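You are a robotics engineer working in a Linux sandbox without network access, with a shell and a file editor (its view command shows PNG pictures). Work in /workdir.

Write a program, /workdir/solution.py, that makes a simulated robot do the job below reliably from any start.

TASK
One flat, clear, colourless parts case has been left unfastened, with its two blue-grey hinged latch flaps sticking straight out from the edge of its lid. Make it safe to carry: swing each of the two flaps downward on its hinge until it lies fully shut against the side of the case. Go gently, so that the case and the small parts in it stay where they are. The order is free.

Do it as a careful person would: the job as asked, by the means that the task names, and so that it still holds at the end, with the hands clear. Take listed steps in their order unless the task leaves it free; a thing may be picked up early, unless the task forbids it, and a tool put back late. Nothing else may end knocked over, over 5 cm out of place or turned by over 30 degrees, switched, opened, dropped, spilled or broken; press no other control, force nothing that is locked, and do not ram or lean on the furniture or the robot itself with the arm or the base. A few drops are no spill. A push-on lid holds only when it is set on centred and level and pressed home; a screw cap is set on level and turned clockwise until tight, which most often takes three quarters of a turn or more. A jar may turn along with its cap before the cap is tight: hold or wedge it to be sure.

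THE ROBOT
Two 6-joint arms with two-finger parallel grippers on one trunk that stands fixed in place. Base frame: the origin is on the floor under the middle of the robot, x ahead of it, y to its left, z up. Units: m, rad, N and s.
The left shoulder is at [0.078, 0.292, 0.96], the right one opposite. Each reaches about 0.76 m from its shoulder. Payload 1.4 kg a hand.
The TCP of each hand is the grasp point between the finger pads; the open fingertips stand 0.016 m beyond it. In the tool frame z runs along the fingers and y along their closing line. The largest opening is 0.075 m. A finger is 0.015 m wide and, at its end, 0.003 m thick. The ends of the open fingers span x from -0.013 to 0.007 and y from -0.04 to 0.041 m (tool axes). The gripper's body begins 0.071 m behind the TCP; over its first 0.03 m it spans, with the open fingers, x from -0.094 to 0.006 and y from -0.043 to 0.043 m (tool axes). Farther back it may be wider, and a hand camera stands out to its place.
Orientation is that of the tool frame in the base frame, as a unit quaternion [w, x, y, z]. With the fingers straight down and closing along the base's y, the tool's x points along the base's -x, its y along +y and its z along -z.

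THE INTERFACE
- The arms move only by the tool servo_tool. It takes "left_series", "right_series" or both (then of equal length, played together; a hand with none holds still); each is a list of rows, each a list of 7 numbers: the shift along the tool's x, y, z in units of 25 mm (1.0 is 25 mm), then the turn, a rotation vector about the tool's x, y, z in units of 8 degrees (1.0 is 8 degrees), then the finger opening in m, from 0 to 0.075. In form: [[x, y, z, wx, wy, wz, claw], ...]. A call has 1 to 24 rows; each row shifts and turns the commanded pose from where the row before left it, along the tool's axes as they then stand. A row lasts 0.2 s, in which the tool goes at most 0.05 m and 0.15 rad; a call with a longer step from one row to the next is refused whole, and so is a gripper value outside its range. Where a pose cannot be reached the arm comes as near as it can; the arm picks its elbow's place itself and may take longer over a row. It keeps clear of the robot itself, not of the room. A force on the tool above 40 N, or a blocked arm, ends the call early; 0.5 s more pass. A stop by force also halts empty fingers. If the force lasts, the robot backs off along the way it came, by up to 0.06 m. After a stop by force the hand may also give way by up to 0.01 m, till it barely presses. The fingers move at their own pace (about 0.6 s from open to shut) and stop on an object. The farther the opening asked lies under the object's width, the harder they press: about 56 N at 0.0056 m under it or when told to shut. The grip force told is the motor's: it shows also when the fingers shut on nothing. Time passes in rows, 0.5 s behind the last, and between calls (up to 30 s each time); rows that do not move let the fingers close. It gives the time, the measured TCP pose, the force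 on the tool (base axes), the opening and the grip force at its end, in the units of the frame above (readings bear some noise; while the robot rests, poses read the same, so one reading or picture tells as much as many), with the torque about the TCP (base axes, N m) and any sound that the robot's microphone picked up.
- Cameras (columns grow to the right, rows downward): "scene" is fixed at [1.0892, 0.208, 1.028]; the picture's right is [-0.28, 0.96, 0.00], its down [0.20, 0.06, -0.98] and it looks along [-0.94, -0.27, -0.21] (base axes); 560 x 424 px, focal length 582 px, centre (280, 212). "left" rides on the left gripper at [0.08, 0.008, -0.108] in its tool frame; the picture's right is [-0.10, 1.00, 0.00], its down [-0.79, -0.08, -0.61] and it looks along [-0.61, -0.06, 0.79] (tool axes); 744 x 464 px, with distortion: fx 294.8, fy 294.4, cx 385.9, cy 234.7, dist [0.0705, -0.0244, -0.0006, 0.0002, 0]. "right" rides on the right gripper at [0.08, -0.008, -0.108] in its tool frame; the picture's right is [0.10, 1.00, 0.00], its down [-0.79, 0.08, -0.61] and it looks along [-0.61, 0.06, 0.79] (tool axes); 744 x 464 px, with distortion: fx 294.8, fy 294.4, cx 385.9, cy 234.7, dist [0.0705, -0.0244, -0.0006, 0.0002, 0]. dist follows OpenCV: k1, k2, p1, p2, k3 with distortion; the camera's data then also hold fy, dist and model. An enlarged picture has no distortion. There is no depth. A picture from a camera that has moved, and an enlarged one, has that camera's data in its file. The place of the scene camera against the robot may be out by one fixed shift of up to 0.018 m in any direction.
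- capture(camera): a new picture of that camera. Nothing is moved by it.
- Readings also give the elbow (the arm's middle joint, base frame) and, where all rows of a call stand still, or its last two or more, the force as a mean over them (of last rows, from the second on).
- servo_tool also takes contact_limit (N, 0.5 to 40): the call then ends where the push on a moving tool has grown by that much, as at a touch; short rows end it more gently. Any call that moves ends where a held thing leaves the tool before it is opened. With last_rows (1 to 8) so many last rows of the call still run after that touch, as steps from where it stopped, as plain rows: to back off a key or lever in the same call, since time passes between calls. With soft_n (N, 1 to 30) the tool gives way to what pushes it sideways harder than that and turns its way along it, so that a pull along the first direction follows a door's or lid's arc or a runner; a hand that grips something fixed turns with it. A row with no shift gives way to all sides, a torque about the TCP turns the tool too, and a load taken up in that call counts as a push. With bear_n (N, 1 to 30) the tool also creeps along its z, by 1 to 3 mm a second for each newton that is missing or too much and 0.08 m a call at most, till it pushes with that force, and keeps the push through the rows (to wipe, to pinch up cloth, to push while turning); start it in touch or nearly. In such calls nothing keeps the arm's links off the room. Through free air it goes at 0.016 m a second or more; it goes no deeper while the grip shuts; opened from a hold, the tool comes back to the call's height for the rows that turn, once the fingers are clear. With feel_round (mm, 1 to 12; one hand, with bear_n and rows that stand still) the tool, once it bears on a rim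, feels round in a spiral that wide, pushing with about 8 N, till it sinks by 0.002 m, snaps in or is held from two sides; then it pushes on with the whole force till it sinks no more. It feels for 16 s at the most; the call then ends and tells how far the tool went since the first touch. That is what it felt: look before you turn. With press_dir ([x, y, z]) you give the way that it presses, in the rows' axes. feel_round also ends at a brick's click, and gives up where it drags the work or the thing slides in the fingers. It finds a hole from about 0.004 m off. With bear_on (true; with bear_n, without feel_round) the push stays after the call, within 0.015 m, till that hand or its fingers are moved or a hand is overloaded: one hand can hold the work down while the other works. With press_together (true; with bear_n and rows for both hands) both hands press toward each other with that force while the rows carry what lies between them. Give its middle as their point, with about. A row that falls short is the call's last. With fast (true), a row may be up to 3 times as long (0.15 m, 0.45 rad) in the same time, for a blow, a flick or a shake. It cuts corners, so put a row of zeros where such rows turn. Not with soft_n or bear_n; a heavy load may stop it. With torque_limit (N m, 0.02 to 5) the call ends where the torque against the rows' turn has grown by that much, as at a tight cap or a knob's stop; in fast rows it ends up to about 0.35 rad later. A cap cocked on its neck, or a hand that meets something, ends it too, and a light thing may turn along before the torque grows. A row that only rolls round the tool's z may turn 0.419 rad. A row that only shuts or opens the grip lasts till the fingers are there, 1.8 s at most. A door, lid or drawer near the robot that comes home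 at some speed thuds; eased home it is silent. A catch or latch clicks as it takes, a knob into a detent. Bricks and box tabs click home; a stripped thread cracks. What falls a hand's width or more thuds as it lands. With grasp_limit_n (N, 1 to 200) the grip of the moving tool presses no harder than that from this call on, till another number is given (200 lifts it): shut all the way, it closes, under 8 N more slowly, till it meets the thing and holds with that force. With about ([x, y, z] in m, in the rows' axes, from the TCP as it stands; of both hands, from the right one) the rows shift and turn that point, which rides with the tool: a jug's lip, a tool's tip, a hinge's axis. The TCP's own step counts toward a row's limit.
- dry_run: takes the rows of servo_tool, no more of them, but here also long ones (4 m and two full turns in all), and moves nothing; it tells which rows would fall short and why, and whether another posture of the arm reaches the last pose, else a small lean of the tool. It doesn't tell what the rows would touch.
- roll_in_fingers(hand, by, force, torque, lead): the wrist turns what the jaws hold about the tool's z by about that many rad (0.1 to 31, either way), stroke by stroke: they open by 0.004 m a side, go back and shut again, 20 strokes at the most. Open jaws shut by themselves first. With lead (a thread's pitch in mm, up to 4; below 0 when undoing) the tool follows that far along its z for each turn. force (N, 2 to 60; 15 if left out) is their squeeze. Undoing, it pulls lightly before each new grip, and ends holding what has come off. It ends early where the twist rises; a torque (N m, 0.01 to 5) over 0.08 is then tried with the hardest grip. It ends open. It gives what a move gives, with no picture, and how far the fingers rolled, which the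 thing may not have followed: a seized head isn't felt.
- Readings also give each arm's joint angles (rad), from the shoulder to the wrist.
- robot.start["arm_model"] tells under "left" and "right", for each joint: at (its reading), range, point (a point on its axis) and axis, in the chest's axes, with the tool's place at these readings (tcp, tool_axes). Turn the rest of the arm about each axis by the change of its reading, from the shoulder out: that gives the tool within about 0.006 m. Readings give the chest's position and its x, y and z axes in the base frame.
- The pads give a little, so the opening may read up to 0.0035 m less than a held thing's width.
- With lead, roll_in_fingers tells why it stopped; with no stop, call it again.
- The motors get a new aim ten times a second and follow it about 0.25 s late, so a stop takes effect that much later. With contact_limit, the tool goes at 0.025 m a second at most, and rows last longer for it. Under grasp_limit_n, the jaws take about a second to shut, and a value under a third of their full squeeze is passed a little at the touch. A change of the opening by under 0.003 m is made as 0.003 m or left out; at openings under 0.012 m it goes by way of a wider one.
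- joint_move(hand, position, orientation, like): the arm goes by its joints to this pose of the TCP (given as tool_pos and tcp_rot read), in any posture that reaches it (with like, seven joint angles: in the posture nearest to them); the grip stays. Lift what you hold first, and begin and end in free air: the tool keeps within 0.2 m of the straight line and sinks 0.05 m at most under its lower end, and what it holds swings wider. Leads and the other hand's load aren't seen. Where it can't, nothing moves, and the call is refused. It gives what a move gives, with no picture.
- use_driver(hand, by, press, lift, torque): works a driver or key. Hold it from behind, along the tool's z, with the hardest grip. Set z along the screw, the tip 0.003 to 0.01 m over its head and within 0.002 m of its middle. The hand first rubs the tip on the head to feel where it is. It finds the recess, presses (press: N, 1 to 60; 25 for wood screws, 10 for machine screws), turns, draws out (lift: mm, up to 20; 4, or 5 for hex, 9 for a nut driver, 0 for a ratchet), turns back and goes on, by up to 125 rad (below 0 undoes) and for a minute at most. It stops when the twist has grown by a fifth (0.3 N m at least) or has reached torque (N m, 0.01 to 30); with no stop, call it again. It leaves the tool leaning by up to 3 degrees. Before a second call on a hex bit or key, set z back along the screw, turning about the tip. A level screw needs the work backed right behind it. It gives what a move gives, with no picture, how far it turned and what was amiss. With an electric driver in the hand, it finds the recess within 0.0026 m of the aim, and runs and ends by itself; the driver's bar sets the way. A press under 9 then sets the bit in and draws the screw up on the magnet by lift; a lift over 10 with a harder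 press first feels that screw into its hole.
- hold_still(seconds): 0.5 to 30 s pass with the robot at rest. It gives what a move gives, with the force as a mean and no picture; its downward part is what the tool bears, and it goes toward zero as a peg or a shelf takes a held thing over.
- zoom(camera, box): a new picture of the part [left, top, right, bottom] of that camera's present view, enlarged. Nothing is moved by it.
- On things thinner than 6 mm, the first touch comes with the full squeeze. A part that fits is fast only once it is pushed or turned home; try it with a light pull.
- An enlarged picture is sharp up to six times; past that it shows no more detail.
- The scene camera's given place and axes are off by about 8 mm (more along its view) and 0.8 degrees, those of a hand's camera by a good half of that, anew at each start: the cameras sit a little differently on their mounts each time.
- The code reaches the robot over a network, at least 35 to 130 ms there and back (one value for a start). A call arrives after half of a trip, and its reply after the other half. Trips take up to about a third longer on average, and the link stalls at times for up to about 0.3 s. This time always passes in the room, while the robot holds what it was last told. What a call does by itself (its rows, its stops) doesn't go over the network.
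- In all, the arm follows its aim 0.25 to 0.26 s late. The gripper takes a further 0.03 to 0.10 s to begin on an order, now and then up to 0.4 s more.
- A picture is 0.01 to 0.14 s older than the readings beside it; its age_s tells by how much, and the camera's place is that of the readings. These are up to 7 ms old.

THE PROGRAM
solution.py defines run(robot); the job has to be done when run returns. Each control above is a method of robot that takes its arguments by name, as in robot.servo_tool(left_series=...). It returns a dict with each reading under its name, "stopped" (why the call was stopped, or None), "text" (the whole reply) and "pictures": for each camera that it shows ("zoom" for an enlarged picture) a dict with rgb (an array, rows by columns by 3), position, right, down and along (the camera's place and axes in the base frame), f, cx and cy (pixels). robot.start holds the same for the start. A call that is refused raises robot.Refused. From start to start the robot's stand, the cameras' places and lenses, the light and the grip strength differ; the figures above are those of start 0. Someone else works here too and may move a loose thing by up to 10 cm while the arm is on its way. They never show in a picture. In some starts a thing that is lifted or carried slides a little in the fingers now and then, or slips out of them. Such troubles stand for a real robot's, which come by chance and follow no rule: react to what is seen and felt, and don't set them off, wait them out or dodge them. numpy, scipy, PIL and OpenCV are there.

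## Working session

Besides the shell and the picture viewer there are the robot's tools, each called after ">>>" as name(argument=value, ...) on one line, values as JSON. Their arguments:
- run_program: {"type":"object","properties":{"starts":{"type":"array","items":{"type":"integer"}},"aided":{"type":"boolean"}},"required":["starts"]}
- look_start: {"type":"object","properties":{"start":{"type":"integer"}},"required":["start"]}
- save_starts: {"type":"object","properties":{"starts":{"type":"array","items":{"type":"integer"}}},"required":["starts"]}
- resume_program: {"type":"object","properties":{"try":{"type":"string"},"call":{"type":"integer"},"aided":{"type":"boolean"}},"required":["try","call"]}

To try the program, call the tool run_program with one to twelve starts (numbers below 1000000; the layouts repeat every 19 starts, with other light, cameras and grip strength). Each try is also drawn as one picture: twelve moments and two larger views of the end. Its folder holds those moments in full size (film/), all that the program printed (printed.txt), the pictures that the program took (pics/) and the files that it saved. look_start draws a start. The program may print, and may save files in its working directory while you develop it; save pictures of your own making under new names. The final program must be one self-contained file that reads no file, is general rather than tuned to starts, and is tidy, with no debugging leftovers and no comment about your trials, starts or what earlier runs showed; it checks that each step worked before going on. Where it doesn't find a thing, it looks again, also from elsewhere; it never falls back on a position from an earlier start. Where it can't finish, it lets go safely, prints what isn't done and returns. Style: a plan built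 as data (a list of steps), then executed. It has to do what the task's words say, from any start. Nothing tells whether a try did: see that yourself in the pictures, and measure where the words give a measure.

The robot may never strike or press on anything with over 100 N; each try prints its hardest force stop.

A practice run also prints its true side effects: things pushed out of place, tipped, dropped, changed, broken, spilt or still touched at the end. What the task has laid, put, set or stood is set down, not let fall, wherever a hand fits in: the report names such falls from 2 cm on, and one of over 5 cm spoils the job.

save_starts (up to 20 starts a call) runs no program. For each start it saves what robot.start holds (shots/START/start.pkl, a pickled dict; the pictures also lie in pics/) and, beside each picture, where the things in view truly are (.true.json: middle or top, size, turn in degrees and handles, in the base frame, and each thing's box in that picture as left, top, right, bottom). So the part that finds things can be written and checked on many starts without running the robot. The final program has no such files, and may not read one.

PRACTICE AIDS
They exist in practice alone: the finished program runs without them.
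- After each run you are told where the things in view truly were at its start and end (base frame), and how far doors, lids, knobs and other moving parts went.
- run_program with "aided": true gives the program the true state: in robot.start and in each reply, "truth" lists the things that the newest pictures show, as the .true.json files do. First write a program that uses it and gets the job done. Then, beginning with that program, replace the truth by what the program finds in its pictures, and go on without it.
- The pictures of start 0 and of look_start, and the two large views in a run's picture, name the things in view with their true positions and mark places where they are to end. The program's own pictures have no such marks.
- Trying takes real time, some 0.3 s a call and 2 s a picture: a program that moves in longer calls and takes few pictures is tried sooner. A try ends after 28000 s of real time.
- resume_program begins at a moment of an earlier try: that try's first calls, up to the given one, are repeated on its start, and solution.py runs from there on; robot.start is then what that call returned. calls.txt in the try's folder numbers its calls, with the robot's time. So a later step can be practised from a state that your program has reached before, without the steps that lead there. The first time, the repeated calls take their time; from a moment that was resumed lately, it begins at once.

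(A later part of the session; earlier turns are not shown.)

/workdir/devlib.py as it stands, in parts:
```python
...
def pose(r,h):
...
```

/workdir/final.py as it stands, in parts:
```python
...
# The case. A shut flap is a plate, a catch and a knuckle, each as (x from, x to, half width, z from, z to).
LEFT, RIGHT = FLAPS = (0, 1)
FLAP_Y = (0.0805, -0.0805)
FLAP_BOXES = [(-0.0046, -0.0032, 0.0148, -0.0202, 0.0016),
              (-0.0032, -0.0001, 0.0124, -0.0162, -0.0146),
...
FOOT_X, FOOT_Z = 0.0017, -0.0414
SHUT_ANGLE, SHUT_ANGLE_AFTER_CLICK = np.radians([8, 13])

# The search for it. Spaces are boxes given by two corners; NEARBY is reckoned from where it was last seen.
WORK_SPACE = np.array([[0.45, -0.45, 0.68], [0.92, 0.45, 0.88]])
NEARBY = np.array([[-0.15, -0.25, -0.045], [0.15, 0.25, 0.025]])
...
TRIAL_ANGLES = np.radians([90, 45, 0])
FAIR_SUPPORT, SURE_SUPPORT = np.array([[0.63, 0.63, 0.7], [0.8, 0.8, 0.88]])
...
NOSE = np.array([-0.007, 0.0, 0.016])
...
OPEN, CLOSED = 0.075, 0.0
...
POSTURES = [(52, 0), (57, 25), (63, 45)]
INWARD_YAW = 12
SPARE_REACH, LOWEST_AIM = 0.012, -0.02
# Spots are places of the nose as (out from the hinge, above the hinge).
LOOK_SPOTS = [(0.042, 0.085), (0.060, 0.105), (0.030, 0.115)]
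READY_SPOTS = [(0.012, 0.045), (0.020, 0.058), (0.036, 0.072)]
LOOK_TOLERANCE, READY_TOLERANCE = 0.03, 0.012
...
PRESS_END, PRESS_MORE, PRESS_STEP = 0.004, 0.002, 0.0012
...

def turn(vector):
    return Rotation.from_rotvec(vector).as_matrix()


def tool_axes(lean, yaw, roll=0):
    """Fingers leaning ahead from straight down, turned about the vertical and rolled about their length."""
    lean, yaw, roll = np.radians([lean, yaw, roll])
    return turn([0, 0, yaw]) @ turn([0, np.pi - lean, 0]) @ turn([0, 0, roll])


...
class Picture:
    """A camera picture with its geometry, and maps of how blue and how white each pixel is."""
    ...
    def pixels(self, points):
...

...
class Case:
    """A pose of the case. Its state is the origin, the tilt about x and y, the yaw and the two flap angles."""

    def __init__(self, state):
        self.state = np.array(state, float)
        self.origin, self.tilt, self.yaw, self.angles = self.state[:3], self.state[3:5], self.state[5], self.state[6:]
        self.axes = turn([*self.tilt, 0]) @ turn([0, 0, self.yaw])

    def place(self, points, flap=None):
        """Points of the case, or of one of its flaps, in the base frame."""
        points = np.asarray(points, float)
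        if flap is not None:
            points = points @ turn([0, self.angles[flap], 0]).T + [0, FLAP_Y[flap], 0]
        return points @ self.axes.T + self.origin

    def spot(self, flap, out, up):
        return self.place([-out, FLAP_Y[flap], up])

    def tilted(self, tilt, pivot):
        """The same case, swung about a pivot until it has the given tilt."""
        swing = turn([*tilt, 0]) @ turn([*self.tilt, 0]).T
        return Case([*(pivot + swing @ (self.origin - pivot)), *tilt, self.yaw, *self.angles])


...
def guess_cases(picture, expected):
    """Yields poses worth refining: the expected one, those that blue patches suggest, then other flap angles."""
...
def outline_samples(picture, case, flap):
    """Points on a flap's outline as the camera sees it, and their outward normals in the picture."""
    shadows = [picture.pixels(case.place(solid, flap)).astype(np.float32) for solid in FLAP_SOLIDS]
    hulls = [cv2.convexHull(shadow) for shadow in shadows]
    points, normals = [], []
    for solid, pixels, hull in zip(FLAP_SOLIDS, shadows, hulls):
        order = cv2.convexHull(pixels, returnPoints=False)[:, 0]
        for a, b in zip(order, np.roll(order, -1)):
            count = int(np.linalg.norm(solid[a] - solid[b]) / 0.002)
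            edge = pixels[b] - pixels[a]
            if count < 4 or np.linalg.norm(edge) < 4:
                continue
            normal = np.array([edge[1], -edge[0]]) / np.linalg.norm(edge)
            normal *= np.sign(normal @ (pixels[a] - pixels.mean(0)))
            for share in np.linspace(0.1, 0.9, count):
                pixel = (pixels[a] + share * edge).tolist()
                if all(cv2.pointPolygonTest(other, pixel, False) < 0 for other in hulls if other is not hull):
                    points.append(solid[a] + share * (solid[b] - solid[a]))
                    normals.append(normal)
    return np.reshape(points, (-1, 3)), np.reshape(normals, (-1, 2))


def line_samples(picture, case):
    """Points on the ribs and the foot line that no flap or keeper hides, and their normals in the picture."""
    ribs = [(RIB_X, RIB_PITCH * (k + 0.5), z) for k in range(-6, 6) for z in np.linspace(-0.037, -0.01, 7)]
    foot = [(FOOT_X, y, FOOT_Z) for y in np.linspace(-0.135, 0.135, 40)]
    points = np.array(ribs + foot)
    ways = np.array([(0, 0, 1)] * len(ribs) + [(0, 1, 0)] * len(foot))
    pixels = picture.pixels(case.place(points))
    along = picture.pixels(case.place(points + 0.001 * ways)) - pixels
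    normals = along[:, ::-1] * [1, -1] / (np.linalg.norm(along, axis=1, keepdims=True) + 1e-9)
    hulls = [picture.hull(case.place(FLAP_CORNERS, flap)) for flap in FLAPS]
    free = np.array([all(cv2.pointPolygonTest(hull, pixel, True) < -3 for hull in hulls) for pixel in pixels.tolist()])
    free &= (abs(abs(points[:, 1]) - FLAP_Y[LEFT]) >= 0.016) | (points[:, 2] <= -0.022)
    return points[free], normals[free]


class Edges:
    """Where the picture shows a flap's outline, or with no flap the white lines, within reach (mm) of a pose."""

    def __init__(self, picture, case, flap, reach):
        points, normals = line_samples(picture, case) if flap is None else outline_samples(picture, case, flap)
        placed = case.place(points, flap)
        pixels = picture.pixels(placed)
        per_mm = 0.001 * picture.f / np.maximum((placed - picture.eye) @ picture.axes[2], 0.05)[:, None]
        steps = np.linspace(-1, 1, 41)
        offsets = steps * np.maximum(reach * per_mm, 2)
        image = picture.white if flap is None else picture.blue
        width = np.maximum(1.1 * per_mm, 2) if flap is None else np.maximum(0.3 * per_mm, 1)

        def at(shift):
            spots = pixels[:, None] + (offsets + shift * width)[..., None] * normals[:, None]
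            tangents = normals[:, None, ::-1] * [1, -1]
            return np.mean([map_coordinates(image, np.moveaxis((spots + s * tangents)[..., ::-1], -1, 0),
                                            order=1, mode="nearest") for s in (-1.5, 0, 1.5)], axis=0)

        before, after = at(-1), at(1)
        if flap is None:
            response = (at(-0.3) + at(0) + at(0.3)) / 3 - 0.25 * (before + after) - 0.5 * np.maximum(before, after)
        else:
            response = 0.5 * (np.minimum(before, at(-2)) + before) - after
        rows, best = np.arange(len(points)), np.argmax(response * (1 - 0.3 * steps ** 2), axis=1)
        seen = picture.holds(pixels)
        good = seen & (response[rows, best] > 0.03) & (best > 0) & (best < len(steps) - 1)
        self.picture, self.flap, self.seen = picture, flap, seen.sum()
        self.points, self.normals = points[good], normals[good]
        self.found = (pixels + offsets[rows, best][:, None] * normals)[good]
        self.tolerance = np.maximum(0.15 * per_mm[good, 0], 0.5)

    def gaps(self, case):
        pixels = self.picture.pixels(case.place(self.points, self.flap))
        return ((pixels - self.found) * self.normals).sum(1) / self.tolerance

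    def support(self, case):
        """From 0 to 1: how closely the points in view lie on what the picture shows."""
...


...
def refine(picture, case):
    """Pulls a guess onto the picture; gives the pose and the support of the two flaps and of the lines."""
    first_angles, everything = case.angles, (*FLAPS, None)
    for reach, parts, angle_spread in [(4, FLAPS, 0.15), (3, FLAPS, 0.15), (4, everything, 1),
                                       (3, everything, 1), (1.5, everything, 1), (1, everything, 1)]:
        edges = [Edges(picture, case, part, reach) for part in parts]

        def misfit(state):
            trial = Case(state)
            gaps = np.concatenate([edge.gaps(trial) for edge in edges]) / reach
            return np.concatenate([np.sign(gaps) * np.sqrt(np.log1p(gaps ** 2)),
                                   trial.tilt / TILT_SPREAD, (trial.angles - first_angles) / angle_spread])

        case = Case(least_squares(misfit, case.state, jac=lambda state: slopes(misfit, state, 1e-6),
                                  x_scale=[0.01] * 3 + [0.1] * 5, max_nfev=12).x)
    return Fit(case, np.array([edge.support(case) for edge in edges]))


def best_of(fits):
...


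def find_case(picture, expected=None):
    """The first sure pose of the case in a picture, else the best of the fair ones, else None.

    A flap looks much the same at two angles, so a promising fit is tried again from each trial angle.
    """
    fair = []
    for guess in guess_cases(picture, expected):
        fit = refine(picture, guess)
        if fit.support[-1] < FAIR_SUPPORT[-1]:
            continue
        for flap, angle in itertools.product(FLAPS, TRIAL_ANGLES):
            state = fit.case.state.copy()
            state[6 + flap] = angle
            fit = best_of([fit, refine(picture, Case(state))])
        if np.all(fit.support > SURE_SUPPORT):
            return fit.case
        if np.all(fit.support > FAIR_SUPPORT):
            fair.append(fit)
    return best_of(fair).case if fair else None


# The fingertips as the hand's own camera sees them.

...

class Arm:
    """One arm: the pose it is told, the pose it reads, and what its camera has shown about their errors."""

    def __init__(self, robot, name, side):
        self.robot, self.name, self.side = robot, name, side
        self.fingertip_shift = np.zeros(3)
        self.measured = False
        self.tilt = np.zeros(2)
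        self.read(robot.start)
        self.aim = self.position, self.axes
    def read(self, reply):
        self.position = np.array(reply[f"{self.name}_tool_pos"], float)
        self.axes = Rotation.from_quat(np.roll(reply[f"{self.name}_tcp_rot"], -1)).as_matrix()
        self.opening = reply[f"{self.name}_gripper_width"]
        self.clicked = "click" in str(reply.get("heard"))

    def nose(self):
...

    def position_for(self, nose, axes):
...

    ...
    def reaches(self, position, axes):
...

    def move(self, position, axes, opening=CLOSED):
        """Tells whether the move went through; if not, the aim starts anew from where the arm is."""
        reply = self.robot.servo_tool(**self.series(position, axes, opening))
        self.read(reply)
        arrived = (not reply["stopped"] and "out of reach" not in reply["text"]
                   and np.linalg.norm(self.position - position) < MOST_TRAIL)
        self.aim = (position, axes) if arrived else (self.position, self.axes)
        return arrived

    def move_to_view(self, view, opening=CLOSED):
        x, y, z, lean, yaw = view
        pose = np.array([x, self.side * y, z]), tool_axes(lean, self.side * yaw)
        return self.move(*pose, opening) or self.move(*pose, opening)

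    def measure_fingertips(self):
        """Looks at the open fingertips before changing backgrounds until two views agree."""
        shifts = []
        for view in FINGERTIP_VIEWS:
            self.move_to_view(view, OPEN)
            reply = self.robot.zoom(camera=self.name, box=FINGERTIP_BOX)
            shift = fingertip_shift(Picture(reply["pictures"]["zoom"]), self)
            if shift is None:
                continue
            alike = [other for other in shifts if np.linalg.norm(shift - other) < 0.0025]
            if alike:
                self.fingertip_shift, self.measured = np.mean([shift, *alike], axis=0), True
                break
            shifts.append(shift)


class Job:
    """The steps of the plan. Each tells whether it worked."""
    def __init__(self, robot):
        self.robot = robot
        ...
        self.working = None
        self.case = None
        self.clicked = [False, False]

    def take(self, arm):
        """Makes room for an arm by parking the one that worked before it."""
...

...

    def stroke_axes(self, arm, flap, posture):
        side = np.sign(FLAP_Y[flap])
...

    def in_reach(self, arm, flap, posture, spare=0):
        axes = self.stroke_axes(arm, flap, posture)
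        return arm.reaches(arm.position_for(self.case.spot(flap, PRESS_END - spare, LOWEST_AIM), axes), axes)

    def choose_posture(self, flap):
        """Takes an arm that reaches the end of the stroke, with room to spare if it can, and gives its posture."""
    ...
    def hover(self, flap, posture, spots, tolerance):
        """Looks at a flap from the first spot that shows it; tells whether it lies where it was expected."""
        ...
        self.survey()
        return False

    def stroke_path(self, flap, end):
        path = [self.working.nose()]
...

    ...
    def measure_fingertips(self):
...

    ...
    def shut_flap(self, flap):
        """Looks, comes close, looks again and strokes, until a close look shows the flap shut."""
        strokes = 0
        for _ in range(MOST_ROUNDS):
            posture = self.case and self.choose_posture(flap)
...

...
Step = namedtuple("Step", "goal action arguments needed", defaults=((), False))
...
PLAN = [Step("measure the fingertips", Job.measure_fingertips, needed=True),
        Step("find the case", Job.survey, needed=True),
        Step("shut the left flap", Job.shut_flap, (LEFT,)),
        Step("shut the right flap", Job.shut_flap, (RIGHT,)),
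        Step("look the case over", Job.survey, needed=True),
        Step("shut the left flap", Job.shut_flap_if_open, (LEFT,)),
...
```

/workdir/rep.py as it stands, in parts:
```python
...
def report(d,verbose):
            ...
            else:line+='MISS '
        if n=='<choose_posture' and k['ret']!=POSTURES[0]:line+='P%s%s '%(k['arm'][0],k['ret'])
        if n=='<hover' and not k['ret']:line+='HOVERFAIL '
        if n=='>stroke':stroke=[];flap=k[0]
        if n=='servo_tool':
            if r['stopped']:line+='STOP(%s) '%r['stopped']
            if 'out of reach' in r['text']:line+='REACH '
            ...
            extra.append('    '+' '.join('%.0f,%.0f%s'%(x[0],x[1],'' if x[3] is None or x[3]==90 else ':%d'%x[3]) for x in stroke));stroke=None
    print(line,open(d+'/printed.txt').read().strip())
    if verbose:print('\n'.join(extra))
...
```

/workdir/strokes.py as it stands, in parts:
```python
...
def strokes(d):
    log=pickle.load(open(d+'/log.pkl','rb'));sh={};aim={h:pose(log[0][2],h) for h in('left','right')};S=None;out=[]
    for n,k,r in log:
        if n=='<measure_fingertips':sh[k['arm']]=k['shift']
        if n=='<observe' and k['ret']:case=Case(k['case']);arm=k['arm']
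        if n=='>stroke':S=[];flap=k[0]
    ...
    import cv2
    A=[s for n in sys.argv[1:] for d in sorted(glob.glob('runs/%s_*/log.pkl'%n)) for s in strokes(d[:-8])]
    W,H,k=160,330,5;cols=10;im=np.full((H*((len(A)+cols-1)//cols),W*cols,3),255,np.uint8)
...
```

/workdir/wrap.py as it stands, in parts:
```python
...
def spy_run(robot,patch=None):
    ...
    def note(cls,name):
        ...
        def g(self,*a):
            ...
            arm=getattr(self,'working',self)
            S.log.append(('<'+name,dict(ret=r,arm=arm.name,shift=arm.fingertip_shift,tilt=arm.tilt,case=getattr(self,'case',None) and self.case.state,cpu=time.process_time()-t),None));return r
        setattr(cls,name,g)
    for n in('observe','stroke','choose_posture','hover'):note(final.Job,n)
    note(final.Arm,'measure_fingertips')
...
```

```bash
cd /workdir && python - <<'E'
s=open('final.py').read()
def rep(a,b,n=1):
    global s
    assert s.count(a)==n,(a,s.count(a))
    s=s.replace(a,b)
rep('''LEFT, RIGHT = FLAPS = (0, 1)
''','''LEFT, RIGHT = FLAPS = (0, 1)
BODY = 2
''')
rep('''SHUT_ANGLE, SHUT_ANGLE_AFTER_CLICK = np.radians([8, 13])
''','''SHUT_ANGLE, SHUT_ANGLE_AFTER_CLICK = np.radians([8, 13])
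# The gap under the lid when a flap's catch rests on top of its keeper instead of hooking under it.
AJAR_GAP = 0.0075
''')
rep('''    """A pose of the case. Its state is the origin, the tilt about x and y, the yaw and the two flap angles."""

    def __init__(self, state):
        self.state = np.array(state, float)
''','''    """A pose of the case. Its state is the origin, the tilt about x and y, the yaw and the two flap angles."""

    def __init__(self, state, ajar=False):
        self.state, self.ajar = np.array(state, float), ajar
''')
rep('''    def place(self, points, flap=None):
        """Points of the case, or of one of its flaps, in the base frame."""
        points = np.asarray(points, float)
        if flap is not None:
            points = points @ turn([0, self.angles[flap], 0]).T + [0, FLAP_Y[flap], 0]
        return points @ self.axes.T + self.origin

    def spot(self, flap, out, up):
        return self.place([-out, FLAP_Y[flap], up])
''','''    def place(self, points, part):
        """Points of the body, or of one of the flaps, in the base frame."""
        if part == BODY:
            points = points - [0, 0, AJAR_GAP * self.ajar]
        else:
            points = points @ turn([0, self.angles[part], 0]).T + [0, FLAP_Y[part], 0]
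        return points @ self.axes.T + self.origin

    def spot(self, flap, out, up):
        return self.origin + self.axes @ [-out, FLAP_Y[flap], up]
''')
rep('''*tilt, self.yaw, *self.angles])''','''*tilt, self.yaw, *self.angles], self.ajar)''')
rep('''    pixels = picture.pixels(case.place(points))
    along = picture.pixels(case.place(points + 0.001 * ways)) - pixels''','''    pixels = picture.pixels(case.place(points, BODY))
    along = picture.pixels(case.place(points + 0.001 * ways, BODY)) - pixels''')
rep('''    """Where the picture shows a flap's outline, or with no flap the white lines, within reach (mm) of a pose."""

    def __init__(self, picture, case, flap, reach):
        points, normals = line_samples(picture, case) if flap is None else outline_samples(picture, case, flap)
        placed = case.place(points, flap)''','''    """Where the picture shows a flap's outline or the body's white lines, within reach (mm) of a pose."""

    def __init__(self, picture, case, part, reach):
        points, normals = line_samples(picture, case) if part == BODY else outline_samples(picture, case, part)
        placed = case.place(points, part)''')
rep('picture.white if flap is None else','picture.white if part == BODY else')
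rep('np.maximum(1.1 * per_mm, 2) if flap is None else','np.maximum(1.1 * per_mm, 2) if part == BODY else')
rep('''        if flap is None:
            response''','''        if part == BODY:
            response''')
rep('self.picture, self.flap, self.seen = picture, flap, seen.sum()','self.picture, self.part, self.seen = picture, part, seen.sum()')
rep('case.place(self.points, self.flap)','case.place(self.points, self.part)')
rep('first_angles, everything = case.angles, (*FLAPS, None)','first_angles, ajar, everything = case.angles, case.ajar, (*FLAPS, BODY)')
rep('trial = Case(state)','trial = Case(state, ajar)')
rep('x_scale=[0.01] * 3 + [0.1] * 5, max_nfev=12).x)','x_scale=[0.01] * 3 + [0.1] * 5, max_nfev=12).x, ajar)')
open('final.py','w').write(s)
E
cat > t14.py <<'E'
import sys,glob,json,pickle,numpy as np,cv2
from multiprocessing import Pool
from final import *
from devlib import pose
np.set_printoptions(precision=2,suppress=True,linewidth=170)
def load(f):
    d=json.load(open(f[:-4]+'.json'));d['rgb']=cv2.imread(f)[...,::-1];return d
def best(P,e,ajar):
    fits=[]
    for g in guess_cases(P,e):
        f=refine(P,Case([*g.state[:6],0,np.pi/2],ajar));fits.append(f)
        if len(fits)>8:break
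    return best_of(fits) if fits else None
def one(f):
    P=Picture(load(f));e=Case([.69,0,.80,0,0,0,0,np.pi/2]);a,b=best(P,e,False),best(P,e,True)
    return '%s eye %s shut %s tilt %s | ajar %s tilt %s'%(f[-13:],P.eye,a.support,np.degrees(a.case.tilt).round(),b.support,np.degrees(b.case.tilt).round())
if __name__=='__main__':
    F=[f for f in sorted(glob.glob('runs/014_start12345/pics/*t.png')) if int(f.split('/')[-1][:3])>40][:14]
    with Pool(2) as p:print('\n'.join(p.map(one,F)))
E
python t14.py; python -c "
import cv2
a=cv2.imread('runs/014_start12345/pics/049_left.png')[::-1,::-1];b=cv2.imread('runs/014_start12345/pics/018_left.png')[::-1,::-1]
import numpy as np
cv2.imwrite('pics/m.png',cv2.resize(np.vstack([a[40:290],b[40:290]]),None,fx=1.4,fy=1.4))"
```

```text
/049_left.png eye [0.51 0.12 0.88] shut [0.96 0.98 0.58] tilt [ 0. -1.] | ajar [0.96 0.98 0.99] tilt [ 0. -1.]
/052_left.png eye [0.49 0.12 0.9 ] shut [0.98 0.99 0.6 ] tilt [ 0. -1.] | ajar [0.98 0.99 0.99] tilt [ 0. -1.]
/055_left.png eye [0.52 0.12 0.92] shut [0.89 0.99 0.63] tilt [ 1. -1.] | ajar [0.89 0.99 0.99] tilt [ 1. -1.]
/057_left.png eye [0.38 0.16 1.01] shut [0.97 0.99 0.62] tilt [-0. -0.] | ajar [0.96 0.97 0.99] tilt [-0. -1.]
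/065_left.png eye [0.55 0.16 0.96] shut [0.82 0.93 0.76] tilt [4. 4.] | ajar [0.93 0.99 0.97] tilt [ 1. -1.]
/069_left.png eye [0.51 0.11 0.92] shut [0.98 0.99 0.58] tilt [ 0. -1.] | ajar [0.98 0.99 1.  ] tilt [ 0. -1.]
/072_left.png eye [0.49 0.12 0.94] shut [0.99 0.99 0.59] tilt [ 0. -1.] | ajar [0.99 0.99 1.  ] tilt [ 0. -1.]
/074_left.png eye [0.52 0.12 0.96] shut [0.35 0.98 0.67] tilt [1. 0.] | ajar [0.35 0.99 0.99] tilt [ 0. -1.]
/077_left.png eye [0.38 0.16 1.01] shut [0.99 0.86 0.85] tilt [ 2. 10.] | ajar [0.98 0.99 0.99] tilt [-0. -1.]
081_right.png eye [ 0.37 -0.16  1.01] shut [0.98 0.99 0.57] tilt [ 7. -0.] | ajar [0.97 0.99 0.99] tilt [7. 1.]
084_right.png eye [ 0.37 -0.12  0.96] shut [0.95 0.99 0.57] tilt [7. 1.] | ajar [0.95 0.99 0.99] tilt [7. 0.]
/091_left.png eye [0.56 0.16 0.95] shut [0.35 0.98 0.55] tilt [ 1. -1.] | ajar [0.35 0.98 0.98] tilt [ 1. -1.]
/093_left.png eye [0.55 0.16 0.96] shut [0.49 0.99 0.54] tilt [-0. -2.] | ajar [0.44 0.99 0.98] tilt [ 1. -1.]
/095_left.png eye [0.58 0.16 0.99] shut [0.04 0.04 0.2 ] tilt [ 3. -1.] | ajar [0.   0.   0.01] tilt [-0. -0.]
```

View /workdir/pics/m.png

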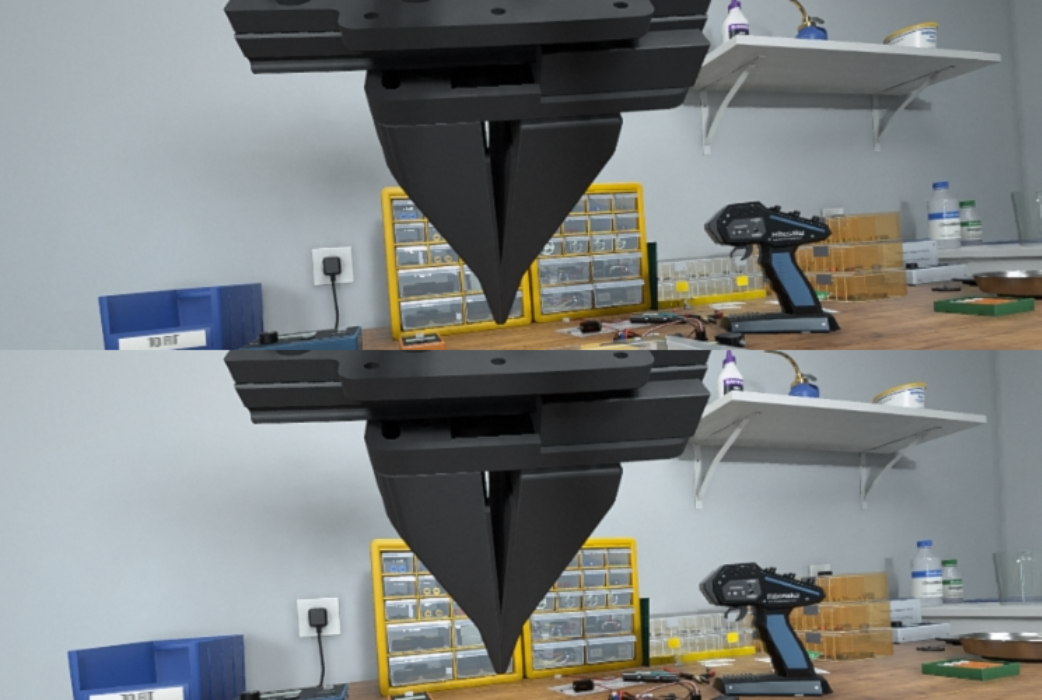

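```bash
cd /workdir && python - <<'E'
s=open('final.py').read()
def rep(a,b,n=1):
    global s
    assert s.count(a)==n,(a,s.count(a))
    s=s.replace(a,b)
def between(a,b,new):
    global s
    i=s.index(a);j=s.index(b,i)
    s=s[:i]+new+s[j:]
between('def find_case(','# The fingertips as the hand','''def best_near(picture, guess):
    """Refines a guess. A flap looks much the same at two angles, so a promising fit is tried from each trial angle."""
    fit = refine(picture, guess)
    if fit.support[BODY] > FAIR_SUPPORT[BODY]:
        for flap, angle in itertools.product(FLAPS, TRIAL_ANGLES):
            state = fit.case.state.copy()
            state[6 + flap] = angle
            fit = best_of([fit, refine(picture, Case(state, guess.ajar))])
    return fit


def find_case(picture, expected=None):
    """The first sure pose of the case in a picture, else the best of the fair ones, else None."""
    fair = []
    for guess in guess_cases(picture, expected):
        fits = [best_near(picture, Case(guess.state, ajar)) for ajar in (False, True)]
        fit = best_of(fit for fit in fits if not fit.case.ajar or fit.case.angles.min() < DOWN_ANGLE)
        if np.all(fit.support > SURE_SUPPORT):
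            return fit.case
        if np.all(fit.support > FAIR_SUPPORT):
            fair.append(fit)
    return best_of(fair).case if fair else None


''')
rep('SHUT_ANGLE, SHUT_ANGLE_AFTER_CLICK = np.radians([8, 13])','SHUT_ANGLE, DOWN_ANGLE = np.radians([8, 13])')
between('READY_SPOTS =','\n\ndef turn','''READY_SPOTS = [(0.021, 0.045), (0.025, 0.058), (0.036, 0.072)]
LOOK_TOLERANCE, READY_TOLERANCE = 0.03, 0.012
STROKE = [(0.026, 0.075), (0.0135, 0.004), (0.0115, -0.004), (0.002, -0.011)]
RETREAT = np.array([-0.03, 0.0, 0.045])
MOST_TRIES, MOST_ROUNDS = 6, 14

# Opening a flap again: the fingers go to both sides of it, pinch it and draw it out.
STRADDLE = [(0.026, 0.075), (0.016, 0.004), (0.011, -0.008), (0.001, -0.012)]
DRAW_OUT = [(-0.004, -0.012), (0.008, -0.012)]
ASTRIDE, PINCHED = 0.046, 0.027

# Following a line of spots. Steps are short below the height at which the fingers may touch.
LOOK_AHEAD, TOUCH_HEIGHT, LOWEST_NOSE = 0.007, 0.02, -0.0155
LONG_STEP, SHORT_STEP, MOST_STEPS = 0.005, 0.002, 45
# How far the soft joints may trail their aim: inward, beyond what they did in free air, and in all.
MOST_PRESS, MOST_TRAIL = 0.009, 0.035
''')
between('    def stroke_axes(','    def in_reach','''    def stroke_axes(self, arm, flap, posture, yaw=INWARD_YAW):
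        side = np.sign(FLAP_Y[flap])
        return turn([*arm.tilt, 0]) @ self.case.axes @ tool_axes(posture[0], -side * yaw, side * posture[1])

''')
between('    def stroke_path(','    def measure_fingertips(self):\n        for arm','''    def follow(self, flap, spots, opening):
        """Leads the nose along a line of spots until it ends, or the flap clicks, blocks or is about to slip off.

        The joints stick and slip, so each small step moves the aim the way that leads from the nose to a point
        a little farther on the line. It never moves it upward, which would lift the lid.
        """
        arm, hinge, inward = self.working, self.case.spot(flap, 0, 0), self.case.axes[:, 0]
        line = Line([self.case.spot(flap, *spot) for spot in spots])
        free_trail = arm.trail()
        for _ in range(MOST_STEPS):
            way, height = line.way_on(arm.nose()), arm.nose()[2] - hinge[2]
            if height > TOUCH_HEIGHT:
                free_trail = arm.trail()
            if way is None or height < LOWEST_NOSE or (arm.trail() - free_trail) @ inward > MOST_PRESS:
                return
            way[2] = min(way[2], 0)
            step = LONG_STEP if height > TOUCH_HEIGHT else SHORT_STEP
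            if not arm.shift(step * way, opening) or arm.clicked:
                return

    def stroke(self, flap):
        self.follow(flap, STROKE, CLOSED)
        self.clicked[flap] |= self.working.clicked
        self.working.shift(self.case.axes @ RETREAT, CLOSED)

    def reopen(self, flap):
        """Draws a flap off the top of its keeper, so that the lid comes down."""
        arm = self.working
        axes = self.stroke_axes(arm, flap, POSTURES[0], yaw=0)
        if arm.move(arm.position_for(arm.nose(), axes), axes, ASTRIDE):
            self.follow(flap, STRADDLE, ASTRIDE)
            arm.shift(np.zeros(3), PINCHED)
            self.follow(flap, DRAW_OUT, PINCHED)
            arm.shift(np.zeros(3), ASTRIDE)
            arm.shift(self.case.axes @ RETREAT, ASTRIDE)
        self.clicked[flap] = False

    def is_shut(self, flap):
        return not self.case.ajar and self.case.angles[flap] < (DOWN_ANGLE if self.clicked[flap] else SHUT_ANGLE)

''')
between('''        strokes = 0
''','''        return False

    def shut_flap_if_open''','''        tries = 0
        for _ in range(MOST_ROUNDS):
            posture = self.case and self.choose_posture(flap)
            if posture is None:
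                break
            if not self.hover(flap, posture, LOOK_SPOTS, LOOK_TOLERANCE):
                continue
            if self.is_shut(flap) or tries == MOST_TRIES:
                return self.is_shut(flap)
            if self.in_reach(self.working, flap, posture) and self.hover(flap, posture, READY_SPOTS, READY_TOLERANCE):
                tries += 1
                if not self.case.ajar:
                    self.stroke(flap)
                elif self.case.angles[flap] < DOWN_ANGLE:
                    self.reopen(flap)
''')
rep('self.case.spot(flap, PRESS_END - spare, LOWEST_AIM)','self.case.spot(flap, -spare, LOWEST_AIM)')
rep('SPARE_REACH, LOWEST_AIM = 0.012, -0.02','SPARE_REACH, LOWEST_AIM = 0.008, -0.02')
rep('''    def move_to_view(self''','''    def shift(self, by, opening):
        return self.move(self.aim[0] + by, self.aim[1], opening)

    def trail(self):
        return self.aim[0] - self.position

    def move_to_view(self''')
rep('''class Arm:
''','''class Line:
    """A line through corners, held as points a millimetre apart."""

    def __init__(self, corners):
        self.points = np.vstack([np.linspace(a, b, round(np.linalg.norm(b - a) / 0.001) + 1)[1:]
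                                 for a, b in itertools.pairwise(corners)])

    def way_on(self, point):
        """The direction from a point to a place a little farther along the line, or None at the line's end."""
        rest = self.points[np.argmin(np.linalg.norm(self.points - point, axis=1)) + 1:]
        if len(rest) == 0:
            return None
        way = rest[:round(LOOK_AHEAD / 0.001)][-1] - point
        return way / np.linalg.norm(way)


class Arm:
''')
open('final.py','w').write(s)
E
sed -i "s/for n in('observe','stroke','choose_posture','hover')/for n in('observe','stroke','choose_posture','hover','reopen')/; s/cpu=time/ajar=getattr(getattr(self,'case',None),'ajar',None),cpu=time/" wrap.py
cat > solution.py <<'E'
import sys;sys.path.insert(0,'/workdir')
from wrap import spy_run
import numpy as np
def patch(final,S):
    def cycle(job):
        for k in range(3):
            for f in (0,1):
                job.shut_flap(f)
                if k==2:continue
                p=job.choose_posture(f)
                if job.hover(f,p,final.READY_SPOTS,.02):job.reopen(f)
        return True
    final.PLAN[:]=final.PLAN[:2]+[final.Step('cycle',cycle)]
def run(robot): spy_run(robot,patch)
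E
cat > rep2.py <<'E'
import sys,glob,pickle,numpy as np
from final import *
from devlib import pose
def truth(r): return {t['name'].split()[-2]:t for t in (r or {}).get('truth',[])}
def report(d,verbose):
    log=pickle.load(open(d+'/log.pkl','rb'));line=d[5:]+' ';sh={};S=None;extra=[];piv={}
    for n,k,r in log:
        if n=='<measure_fingertips':sh[k['arm']]=k['shift']
        if n=='<observe':
            arm=k['arm']
            if k['ret']:
                case=Case(k['case'])
                if k.get('ajar'):line+='AJAR '
            else:line+='MISS '
        if n=='<choose_posture' and k['ret']!=POSTURES[0]:line+='P%s%s '%(k['arm'][0],k['ret'])
        if n=='<hover' and not k['ret']:line+='HOVERFAIL '
        if n in('>stroke','>reopen'):S=[];flap=k[0];a0=np.degrees(case.angles[flap])
        if n=='servo_tool':
            if r['stopped']:line+='STOP(%s) '%r['stopped']
            if 'out of reach' in r['text']:line+='REACH '
            if S is not None:
                p,R=pose(r,arm);rel=case.axes.T@(p+R@(NOSE+sh[arm])-case.spot(flap,0,0))*1e3;T=truth(r);t=T.get(('left','right')[flap],{})
                S.append((-rel[0],rel[2],rel[1],t.get('now',np.nan),r.get('heard'),r[arm+'_force'][0],*np.array(t.get('pivot',[np.nan]*3))*1e3,r[arm+'_gripper_width']))
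        if n in('<stroke','<reopen'):
            s=S[:-1] or S;P=np.array([x[6:9] for x in S]);mv=np.nan_to_num(np.round(P[-1]-P[0])).astype(int)
            line+='[%s%s %.0f>%.0f n%d %.0f,%.0f %s F%.0f%s] '%(n[1].upper(),arm[0],a0,S[-1][3],len(s),s[-1][0],s[-1][1],'c' if s[-1][4] else '-',min(x[5] for x in s),' moved%s'%mv.tolist() if abs(mv).max()>1 else '')
            extra.append('    '+' '.join('%.0f,%.0f:%.0f'%(x[0],x[1],x[3]) for x in S if x[1]<8));S=None
    print(line,open(d+'/printed.txt').read().strip())
    if verbose:print('\n'.join(extra))
for d in sorted(glob.glob('runs/%s_*'%sys.argv[1]),key=lambda d:int(d.split('start')[1])):report(d,len(sys.argv)>2)
E
python -c "import final"
```

```text
(no output)
```

>>> run_program(starts=[12345,77777], aided=true)

```text
start 12345: the program ran to its end; ended at 249 s after 261 calls; force stops 0; side effects: none; picture: runs/023_start12345/film.png
truly, at the start (base frame, m): upper clear parts case left latch middle [0.676, 0.08, 0.797], turned to 90.0 degrees (shut 0.0, open 90.0); upper clear parts case right latch middle [0.676, -0.08, 0.797], turned to 90.0 degrees (shut 0.0, open 90.0); brass pinion middle [0.723, -0.114, 0.757], turned -98.0 degrees; brass pinion middle [0.725, -0.082, 0.757], turned -71.0 degrees; brass pinion middle [0.749, -0.099, 0.757], turned -97.0 degrees; wheel hex middle [0.723, -0.015, 0.756], turned -80.0 degrees; wheel hex middle [0.725, 0.017, 0.756], turned -96.0 degrees; wheel hex middle [0.725, 0.116, 0.756], turned -105.0 degrees; wheel hex middle [0.723, 0.084, 0.756], turned -113.0 degrees; wheel hex middle [0.749, 0.0, 0.756], turned -98.0 degrees
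truly, at the end (base frame, m): upper clear parts case left latch middle [0.665, 0.077, 0.783], turned to -0.0 degrees (shut 0.0, open 90.0); upper clear parts case right latch middle [0.666, -0.084, 0.783], turned to -0.0 degrees (shut 0.0, open 90.0); brass pinion middle [0.707, -0.116, 0.757], turned -97.0 degrees; wheel hex middle [0.707, 0.113, 0.756], turned -104.0 degrees; wheel hex middle [0.705, 0.082, 0.756], turned -112.0 degrees; brass pinion middle [0.708, -0.084, 0.757], turned -70.0 degrees; brass pinion middle [0.733, -0.102, 0.757], turned -96.0 degrees; wheel hex middle [0.731, 0.096, 0.756], turned -104.0 degrees; wheel hex middle [0.706, -0.018, 0.756], turned -79.0 degrees; wheel hex middle [0.707, 0.014, 0.756], turned -96.0 degrees; wheel hex middle [0.732, -0.003, 0.756], turned -97.0 degrees
truly, parts that move: upper clear parts case left latch turns from 0 (shut) to 90 (open) degrees: 90 at the start, 0 to 90 on the way, -0 at the end; upper clear parts case right latch turns from 0 (shut) to 90 (open) degrees: 90 at the start, -0 to 90 on the way, -0 at the end; upper clear parts case lid turns from 0 (shut) to 115 (open) degrees: -0 at the start, -0 to -0 on the way, -0 at the end; servo spline turns from -60 (shut) to 60 (open) degrees: -0 at the start, -0 to -0 on the way, -0 at the end
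Both flaps are shut.

start 77777: the program ran to its end; ended at 237 s after 256 calls; force stops 0; side effects: none; picture: runs/023_start77777/film.png
truly, at the start (base frame, m): upper clear parts case left latch middle [0.676, 0.03, 0.797], turned to 90.0 degrees (shut 0.0, open 90.0); upper clear parts case right latch middle [0.676, -0.131, 0.797], turned to 90.0 degrees (shut 0.0, open 90.0); brass pinion middle [0.723, -0.165, 0.757], turned -98.0 degrees; brass pinion middle [0.725, -0.133, 0.757], turned -71.0 degrees; brass pinion middle [0.749, -0.15, 0.757], turned -97.0 degrees; wheel hex middle [0.723, -0.065, 0.756], turned -80.0 degrees; wheel hex middle [0.725, -0.033, 0.756], turned -96.0 degrees; wheel hex middle [0.749, -0.05, 0.756], turned -98.0 degrees; upper clear parts case lid middle [0.78, -0.05, 0.794], turned to -0.0 degrees (shut 0.0, open 115.0); wheel hex middle [0.723, 0.034, 0.756], turned -113.0 degrees; upper clear parts case middle [0.778, -0.05, 0.77], turned -90.0 degrees; cream spur gear middle [0.822, -0.15, 0.757], turned -90.0 degrees
truly, at the end (base frame, m): upper clear parts case left latch middle [0.659, 0.035, 0.783], turned to -0.0 degrees (shut 0.0, open 90.0); upper clear parts case right latch middle [0.658, -0.126, 0.783], turned to 0.1 degrees (shut 0.0, open 90.0); brass pinion middle [0.697, -0.16, 0.757], turned -98.0 degrees; brass pinion middle [0.7, -0.128, 0.757], turned -71.0 degrees; brass pinion middle [0.724, -0.145, 0.757], turned -97.0 degrees; wheel hex middle [0.701, 0.071, 0.756], turned -105.0 degrees; wheel hex middle [0.698, -0.06, 0.756], turned -80.0 degrees; wheel hex middle [0.699, 0.039, 0.756], turned -113.0 degrees; wheel hex middle [0.7, -0.028, 0.756], turned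 -97.0 degrees; wheel hex middle [0.725, 0.053, 0.756], turned -105.0 degrees; wheel hex middle [0.724, -0.045, 0.756], turned -98.0 degrees; upper clear parts case lid middle [0.755, -0.046, 0.794], turned to -0.0 degrees (shut 0.0, open 115.0); upper clear parts case middle [0.754, -0.046, 0.77], turned -91.0 degrees; cream spur gear middle [0.797, -0.146, 0.757], turned -90.0 degrees
truly, parts that move: upper clear parts case left latch turns from 0 (shut) to 90 (open) degrees: 90 at the start, -0 to 90 on the way, -0 at the end; upper clear parts case right latch turns from 0 (shut) to 90 (open) degrees: 90 at the start, -0 to 90 on the way, 0.1 at the end; upper clear parts case lid turns from 0 (shut) to 115 (open) degrees: -0 at the start, -0 to -0 on the way, -0 at the end; servo spline turns from -60 (shut) to 60 (open) degrees: -0 at the start, -0 to -0 on the way, -0 at the end
Both flaps are shut.
```

```bash
cd /workdir && python rep2.py 023 && python strokes.py 023
```

```text
023_start12345 [Sl 90>0 n23 8,-11 c F-9] [Rl -1>0 n30 3,-16 - F-12] [Sr 90>0 n18 8,-5 c F-12] [Rr -2>-0 n39 15,-21 - F-12 moved[-5, -4, 0]] [Rl -2>0 n44 8,-12 - F-12 moved[-6, 1, 0]] [Rr -1>-0 n40 16,-22 - F-11 moved[-5, -1, 0]]  Both flaps are shut.
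023_start77777 [Sl 89>0 n17 9,-5 c F-10] [Rl 0>0 n37 17,-23 - F-13 moved[-6, 4, 0]] [Sr 90>-0 n19 8,-6 c F-10] [Rr -2>0 n37 7,-13 - F-8 moved[-6, -1, 0]] [Rl -1>0 n41 14,-18 - F-13 moved[-7, 4, 0]] [Rr -2>0 n38 8,-14 - F-10 moved[-6, -2, 0]]  Both flaps are shut.
4 lowest [-12.  -7.  -5.  -5.]
rise [0. 0. 1. 1.]
```

View /workdir/pics/strokes.png

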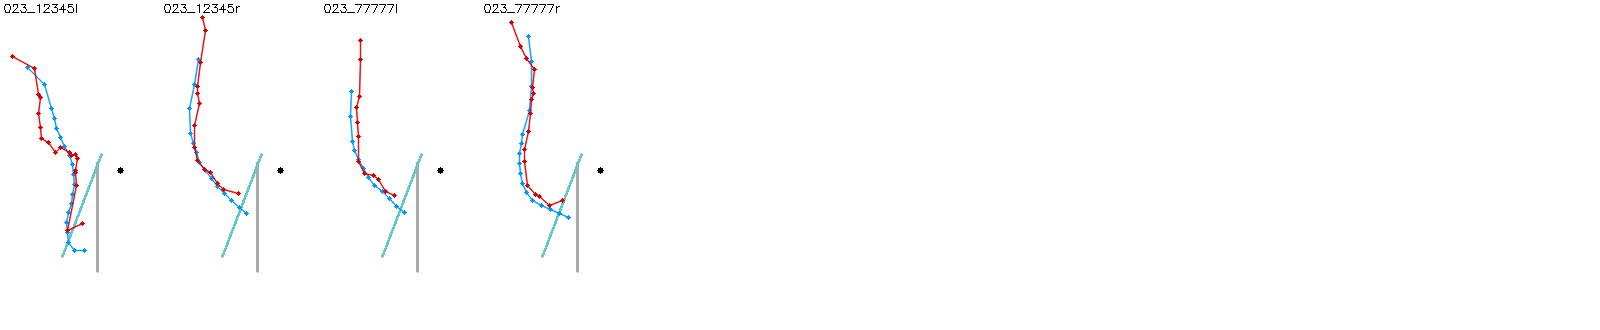

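```bash
cd /workdir && python - <<'E'
s=open('final.py').read()
def rep(a,b,n=1):
    global s
    assert s.count(a)==n,(a,s.count(a))
    s=s.replace(a,b)
def between(a,b,new):
    global s
    i=s.index(a);j=s.index(b,i)
    s=s[:i]+new+s[j:]
between('class Line:','class Arm:','')
between('STROKE = [','# How far the soft','''STROKE = [(0.0135, -0.001), (0.0115, -0.0095), (-0.001, -0.014)]
RETREAT = np.array([-0.03, 0.0, 0.045])
MOST_STROKES, MOST_ROUNDS = 4, 12

# Opening a flap again: the fingers go to both sides of it, pinch it and draw it out.
STRADDLE = [(0.016, -0.001), (0.010, -0.009), (-0.003, -0.012)]
DRAW_OUT = [(0.013, -0.010)]
ASTRIDE, PINCHED = 0.046, 0.027
MOST_REOPENINGS = 3

# Following spots. The nose turns to the next one a little early, and takes short steps where it may touch.
TURN_EARLY, TOUCH_HEIGHT, LOWEST_NOSE = 0.005, 0.02, -0.0155
LONG_STEP, SHORT_STEP, MOST_STEPS = 0.005, 0.002, 25
''')
between('    def follow(','    def stroke(','''    def follow(self, flap, spots, opening, lowest=-np.inf):
        """Leads the nose from spot to spot. It stops early at a click, at a block or below the lowest height.

        The joints stick and slip, so each small step moves the aim the way that leads from the nose to the
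        spot, though never upward, which would lift the lid.
        """
        arm, free_trail = self.working, self.working.trail()
        corners = [self.case.spot(flap, *spot) for spot in spots]
        for start, corner in itertools.pairwise([arm.nose(), *corners]):
            for _ in range(MOST_STEPS):
                way, height = corner - arm.nose(), arm.nose()[2] - self.case.origin[2]
                if height > TOUCH_HEIGHT:
                    free_trail = arm.trail()
                if height < lowest or (arm.trail() - free_trail) @ self.case.axes[:, 0] > MOST_PRESS:
                    return
                if way @ unit(corner - start) < TURN_EARLY:
                    break
                step = unit(way) * (LONG_STEP if height > TOUCH_HEIGHT else SHORT_STEP)
                if not arm.shift([*step[:2], min(step[2], 0)], opening) or arm.clicked:
                    return

''')
rep('self.follow(flap, STROKE, CLOSED)','self.follow(flap, STROKE, CLOSED, LOWEST_NOSE)')
rep('''def tool_axes(''','''def unit(vector):
    return vector / np.linalg.norm(vector)


def tool_axes(''')
rep('np.array([edge[1], -edge[0]]) / np.linalg.norm(edge)','unit(np.array([edge[1], -edge[0]]))')
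between('''        tries = 0
''','''        return False

    def shut_flap_if_open''','''        strokes = 0
        for _ in range(MOST_ROUNDS):
            posture = self.case and self.choose_posture(flap)
            if posture is None:
                break
            if not self.hover(flap, posture, LOOK_SPOTS, LOOK_TOLERANCE):
                continue
            if self.is_shut(flap) or strokes == MOST_STROKES:
                return self.is_shut(flap)
            if self.in_reach(self.working, flap, posture) and self.hover(flap, posture, READY_SPOTS, READY_TOLERANCE):
                if not self.case.ajar:
                    self.stroke(flap)
                    strokes += 1
                elif self.case.angles[flap] < DOWN_ANGLE and self.reopenings < MOST_REOPENINGS:
                    self.reopen(flap)
                else:
                    break
''')
rep('''        self.clicked = [False, False]
''','''        self.clicked = [False, False]
        self.reopenings = 0
''')
rep('''        self.clicked[flap] = False
''','''        self.clicked[flap] = False
        self.reopenings += 1
''')
open('final.py','w').write(s)
E
cat > solution.py <<'E'
import sys;sys.path.insert(0,'/workdir')
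from wrap import spy_run
def run(robot): spy_run(robot)
E
python -c "import final"
```

```text
(no output)
```

>>> resume_program(try="014_start12345", call=39, aided=true)

```text
start 12345: the program ran to its end; ended at 225 s after 199 calls; force stops 0; side effects: none; picture: runs/024_start12345/film.png
truly, at the start (base frame, m): upper clear parts case left latch middle [0.676, 0.08, 0.797], turned to 90.0 degrees (shut 0.0, open 90.0); upper clear parts case right latch middle [0.676, -0.08, 0.797], turned to 90.0 degrees (shut 0.0, open 90.0); brass pinion middle [0.723, -0.114, 0.757], turned -98.0 degrees; brass pinion middle [0.725, -0.082, 0.757], turned -71.0 degrees; brass pinion middle [0.749, -0.099, 0.757], turned -97.0 degrees; wheel hex middle [0.723, -0.015, 0.756], turned -80.0 degrees; wheel hex middle [0.725, 0.017, 0.756], turned -96.0 degrees; wheel hex middle [0.725, 0.116, 0.756], turned -105.0 degrees; wheel hex middle [0.723, 0.084, 0.756], turned -113.0 degrees; wheel hex middle [0.749, 0.0, 0.756], turned -98.0 degrees
truly, at the end (base frame, m): upper clear parts case left latch middle [0.666, 0.088, 0.79], turned to 0.0 degrees (shut 0.0, open 90.0); upper clear parts case right latch middle [0.653, -0.072, 0.804], turned to 89.9 degrees (shut 0.0, open 90.0); brass pinion middle [0.698, -0.109, 0.757], turned -100.0 degrees; wheel hex middle [0.709, 0.123, 0.756], turned -107.0 degrees; brass pinion middle [0.701, -0.077, 0.757], turned -73.0 degrees; wheel hex middle [0.705, 0.091, 0.756], turned -115.0 degrees; brass pinion middle [0.725, -0.095, 0.757], turned -99.0 degrees; wheel hex middle [0.732, 0.105, 0.756], turned -107.0 degrees; wheel hex middle [0.704, 0.023, 0.756], turned -99.0 degrees; wheel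 hex middle [0.701, -0.009, 0.756], turned -82.0 degrees; wheel hex middle [0.728, 0.004, 0.756], turned -100.0 degrees
truly, parts that move: upper clear parts case left latch turns from 0 (shut) to 90 (open) degrees: 90 at the start, -0 to 90 on the way, 0 at the end; upper clear parts case right latch turns from 0 (shut) to 90 (open) degrees: 90 at the start, 89.9 to 90 on the way, 89.9 at the end; upper clear parts case lid turns from 0 (shut) to 115 (open) degrees: 2.6 at the start, 2.3 to 2.6 on the way, 2.3 at the end; servo spline turns from -60 (shut) to 60 (open) degrees: -0 at the start, -0 to -0 on the way, -0 at the end
Not done: shut the left flap; shut the right flap
```

```bash
cd /workdir && python rep2.py 024 v
```

```text
024_start12345 AJAR AJAR AJAR [Rl 1>0 n44 16,-17 - F-11 moved[-6, 1, 0]] AJAR AJAR [Rl 2>0 n45 20,-21 - F-14 moved[-6, 3, 0]] AJAR AJAR [Rl 3>0 n46 19,-18 - F-11 moved[-7, 3, 0]] AJAR AJAR AJAR AJAR AJAR AJAR AJAR AJAR AJAR  Not done: shut the left flap; shut the right flap
    16,7:-0 16,6:-0 16,4:-0 16,1:-0 16,-1:-0 17,-7:-0 14,-8:-0 11,-8:-0 9,-7:-0 8,-8:-0 5,-8:-0 3,-8:-0 2,-10:0 1,-10:0 -1,-9:0 -1,-9:-0 -1,-8:-0 -1,-9:-0 -1,-9:-0 0,-8:-0 3,-8:-0 4,-8:0 6,-9:0 7,-8:0 9,-9:-0 16,-17:0
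    16,8:0 16,5:0 16,3:0 17,-2:0 17,-6:0 15,-6:0 13,-6:0 9,-5:0 7,-7:0 6,-8:0 4,-9:0 2,-9:0 0,-9:0 -0,-8:0 -0,-8:0 -1,-7:0 -1,-7:-0 -0,-8:-0 0,-7:-0 1,-8:-0 2,-8:-0 4,-8:0 4,-7:-0 6,-7:-0 7,-8:-0 9,-8:-0 20,-21:0
    17,6:0 17,4:0 16,3:0 16,-2:0 15,-4:0 13,-3:0 13,-6:0 11,-7:0 7,-5:0 5,-6:0 3,-6:0 2,-6:0 1,-7:0 -1,-7:0 -1,-7:0 -1,-7:-0 -2,-7:-0 -2,-7:-0 -2,-6:-0 -1,-6:-0 -1,-6:-0 1,-6:0 2,-6:0 3,-6:0 4,-6:-0 7,-6:0 7,-6:-0 8,-6:0 10,-6:0 19,-18:0
```

```bash
cd /workdir && cat > solution.py <<'E'
import sys;sys.path.insert(0,'/workdir')
import numpy as np
from final import *
class R:
    def __init__(s,r):s.r=r;s.start=r.start;s.Refused=r.Refused
    def __getattr__(s,n):
        def g(**k):
            s.last=getattr(s.r,n)(**k);return s.last
        return g
def run(robot):
    r=R(robot);job=Job(r);arm=job.arms[0];arm.fingertip_shift=np.array([4.5,.8,-1.2])*1e-3;arm.measured=True;job.take(arm)
    job.case=Case([.689,0,.80,0,0,0,0,1.57],True)
    job.hover(0,POSTURES[0],LOOK_SPOTS,1);job.hover(0,POSTURES[0],READY_SPOTS,1)
    def show(tag):
        v=job.case.axes.T@(arm.nose()-job.case.spot(0,0,0))*1e3;T={t['name'].split()[-2]:t for t in r.last['truth']}
        print(tag,'%.0f,%.0f'%(-v[0],v[2]),'lean %.0f'%np.degrees(np.arccos(-arm.axes[2,2])),arm.opening,r.last.get('heard'),T['left']['now'],T['left']['pivot'],r.last['stopped'])
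    for lean in(36,40,44,48):
        ax=job.stroke_axes(arm,0,(lean,0),0);print(lean,arm.reaches(arm.position_for(job.case.spot(0,-.003,-.025),ax),ax),end=' ')
    axes=job.stroke_axes(arm,0,(45,0),0)
    arm.move(arm.position_for(arm.nose(),axes),axes,ASTRIDE)
    job.follow(0,[(0.016,-0.008),(0.010,-0.018),(-0.004,-0.019)],ASTRIDE);show('in')
    arm.shift(np.zeros(3),0.02);show('pinch')
    hinge=job.case.spot(0,0,0)
    for k in range(4):
        T=turn(job.case.axes[:,1]*np.radians(-4));T=T if (T@arm.aim[1])[2,2]>arm.aim[1][2,2] else T.T
        arm.move(hinge+T@(arm.aim[0]-hinge),T@arm.aim[1],.02);show('turn')
    for k in range(3):
        arm.shift(np.array([-.003,0,0]),.02);show('pull')
    arm.shift(np.zeros(3),ASTRIDE);show('open');arm.shift(RETREAT,ASTRIDE);show('away')
E
```

```text
(no output)
```

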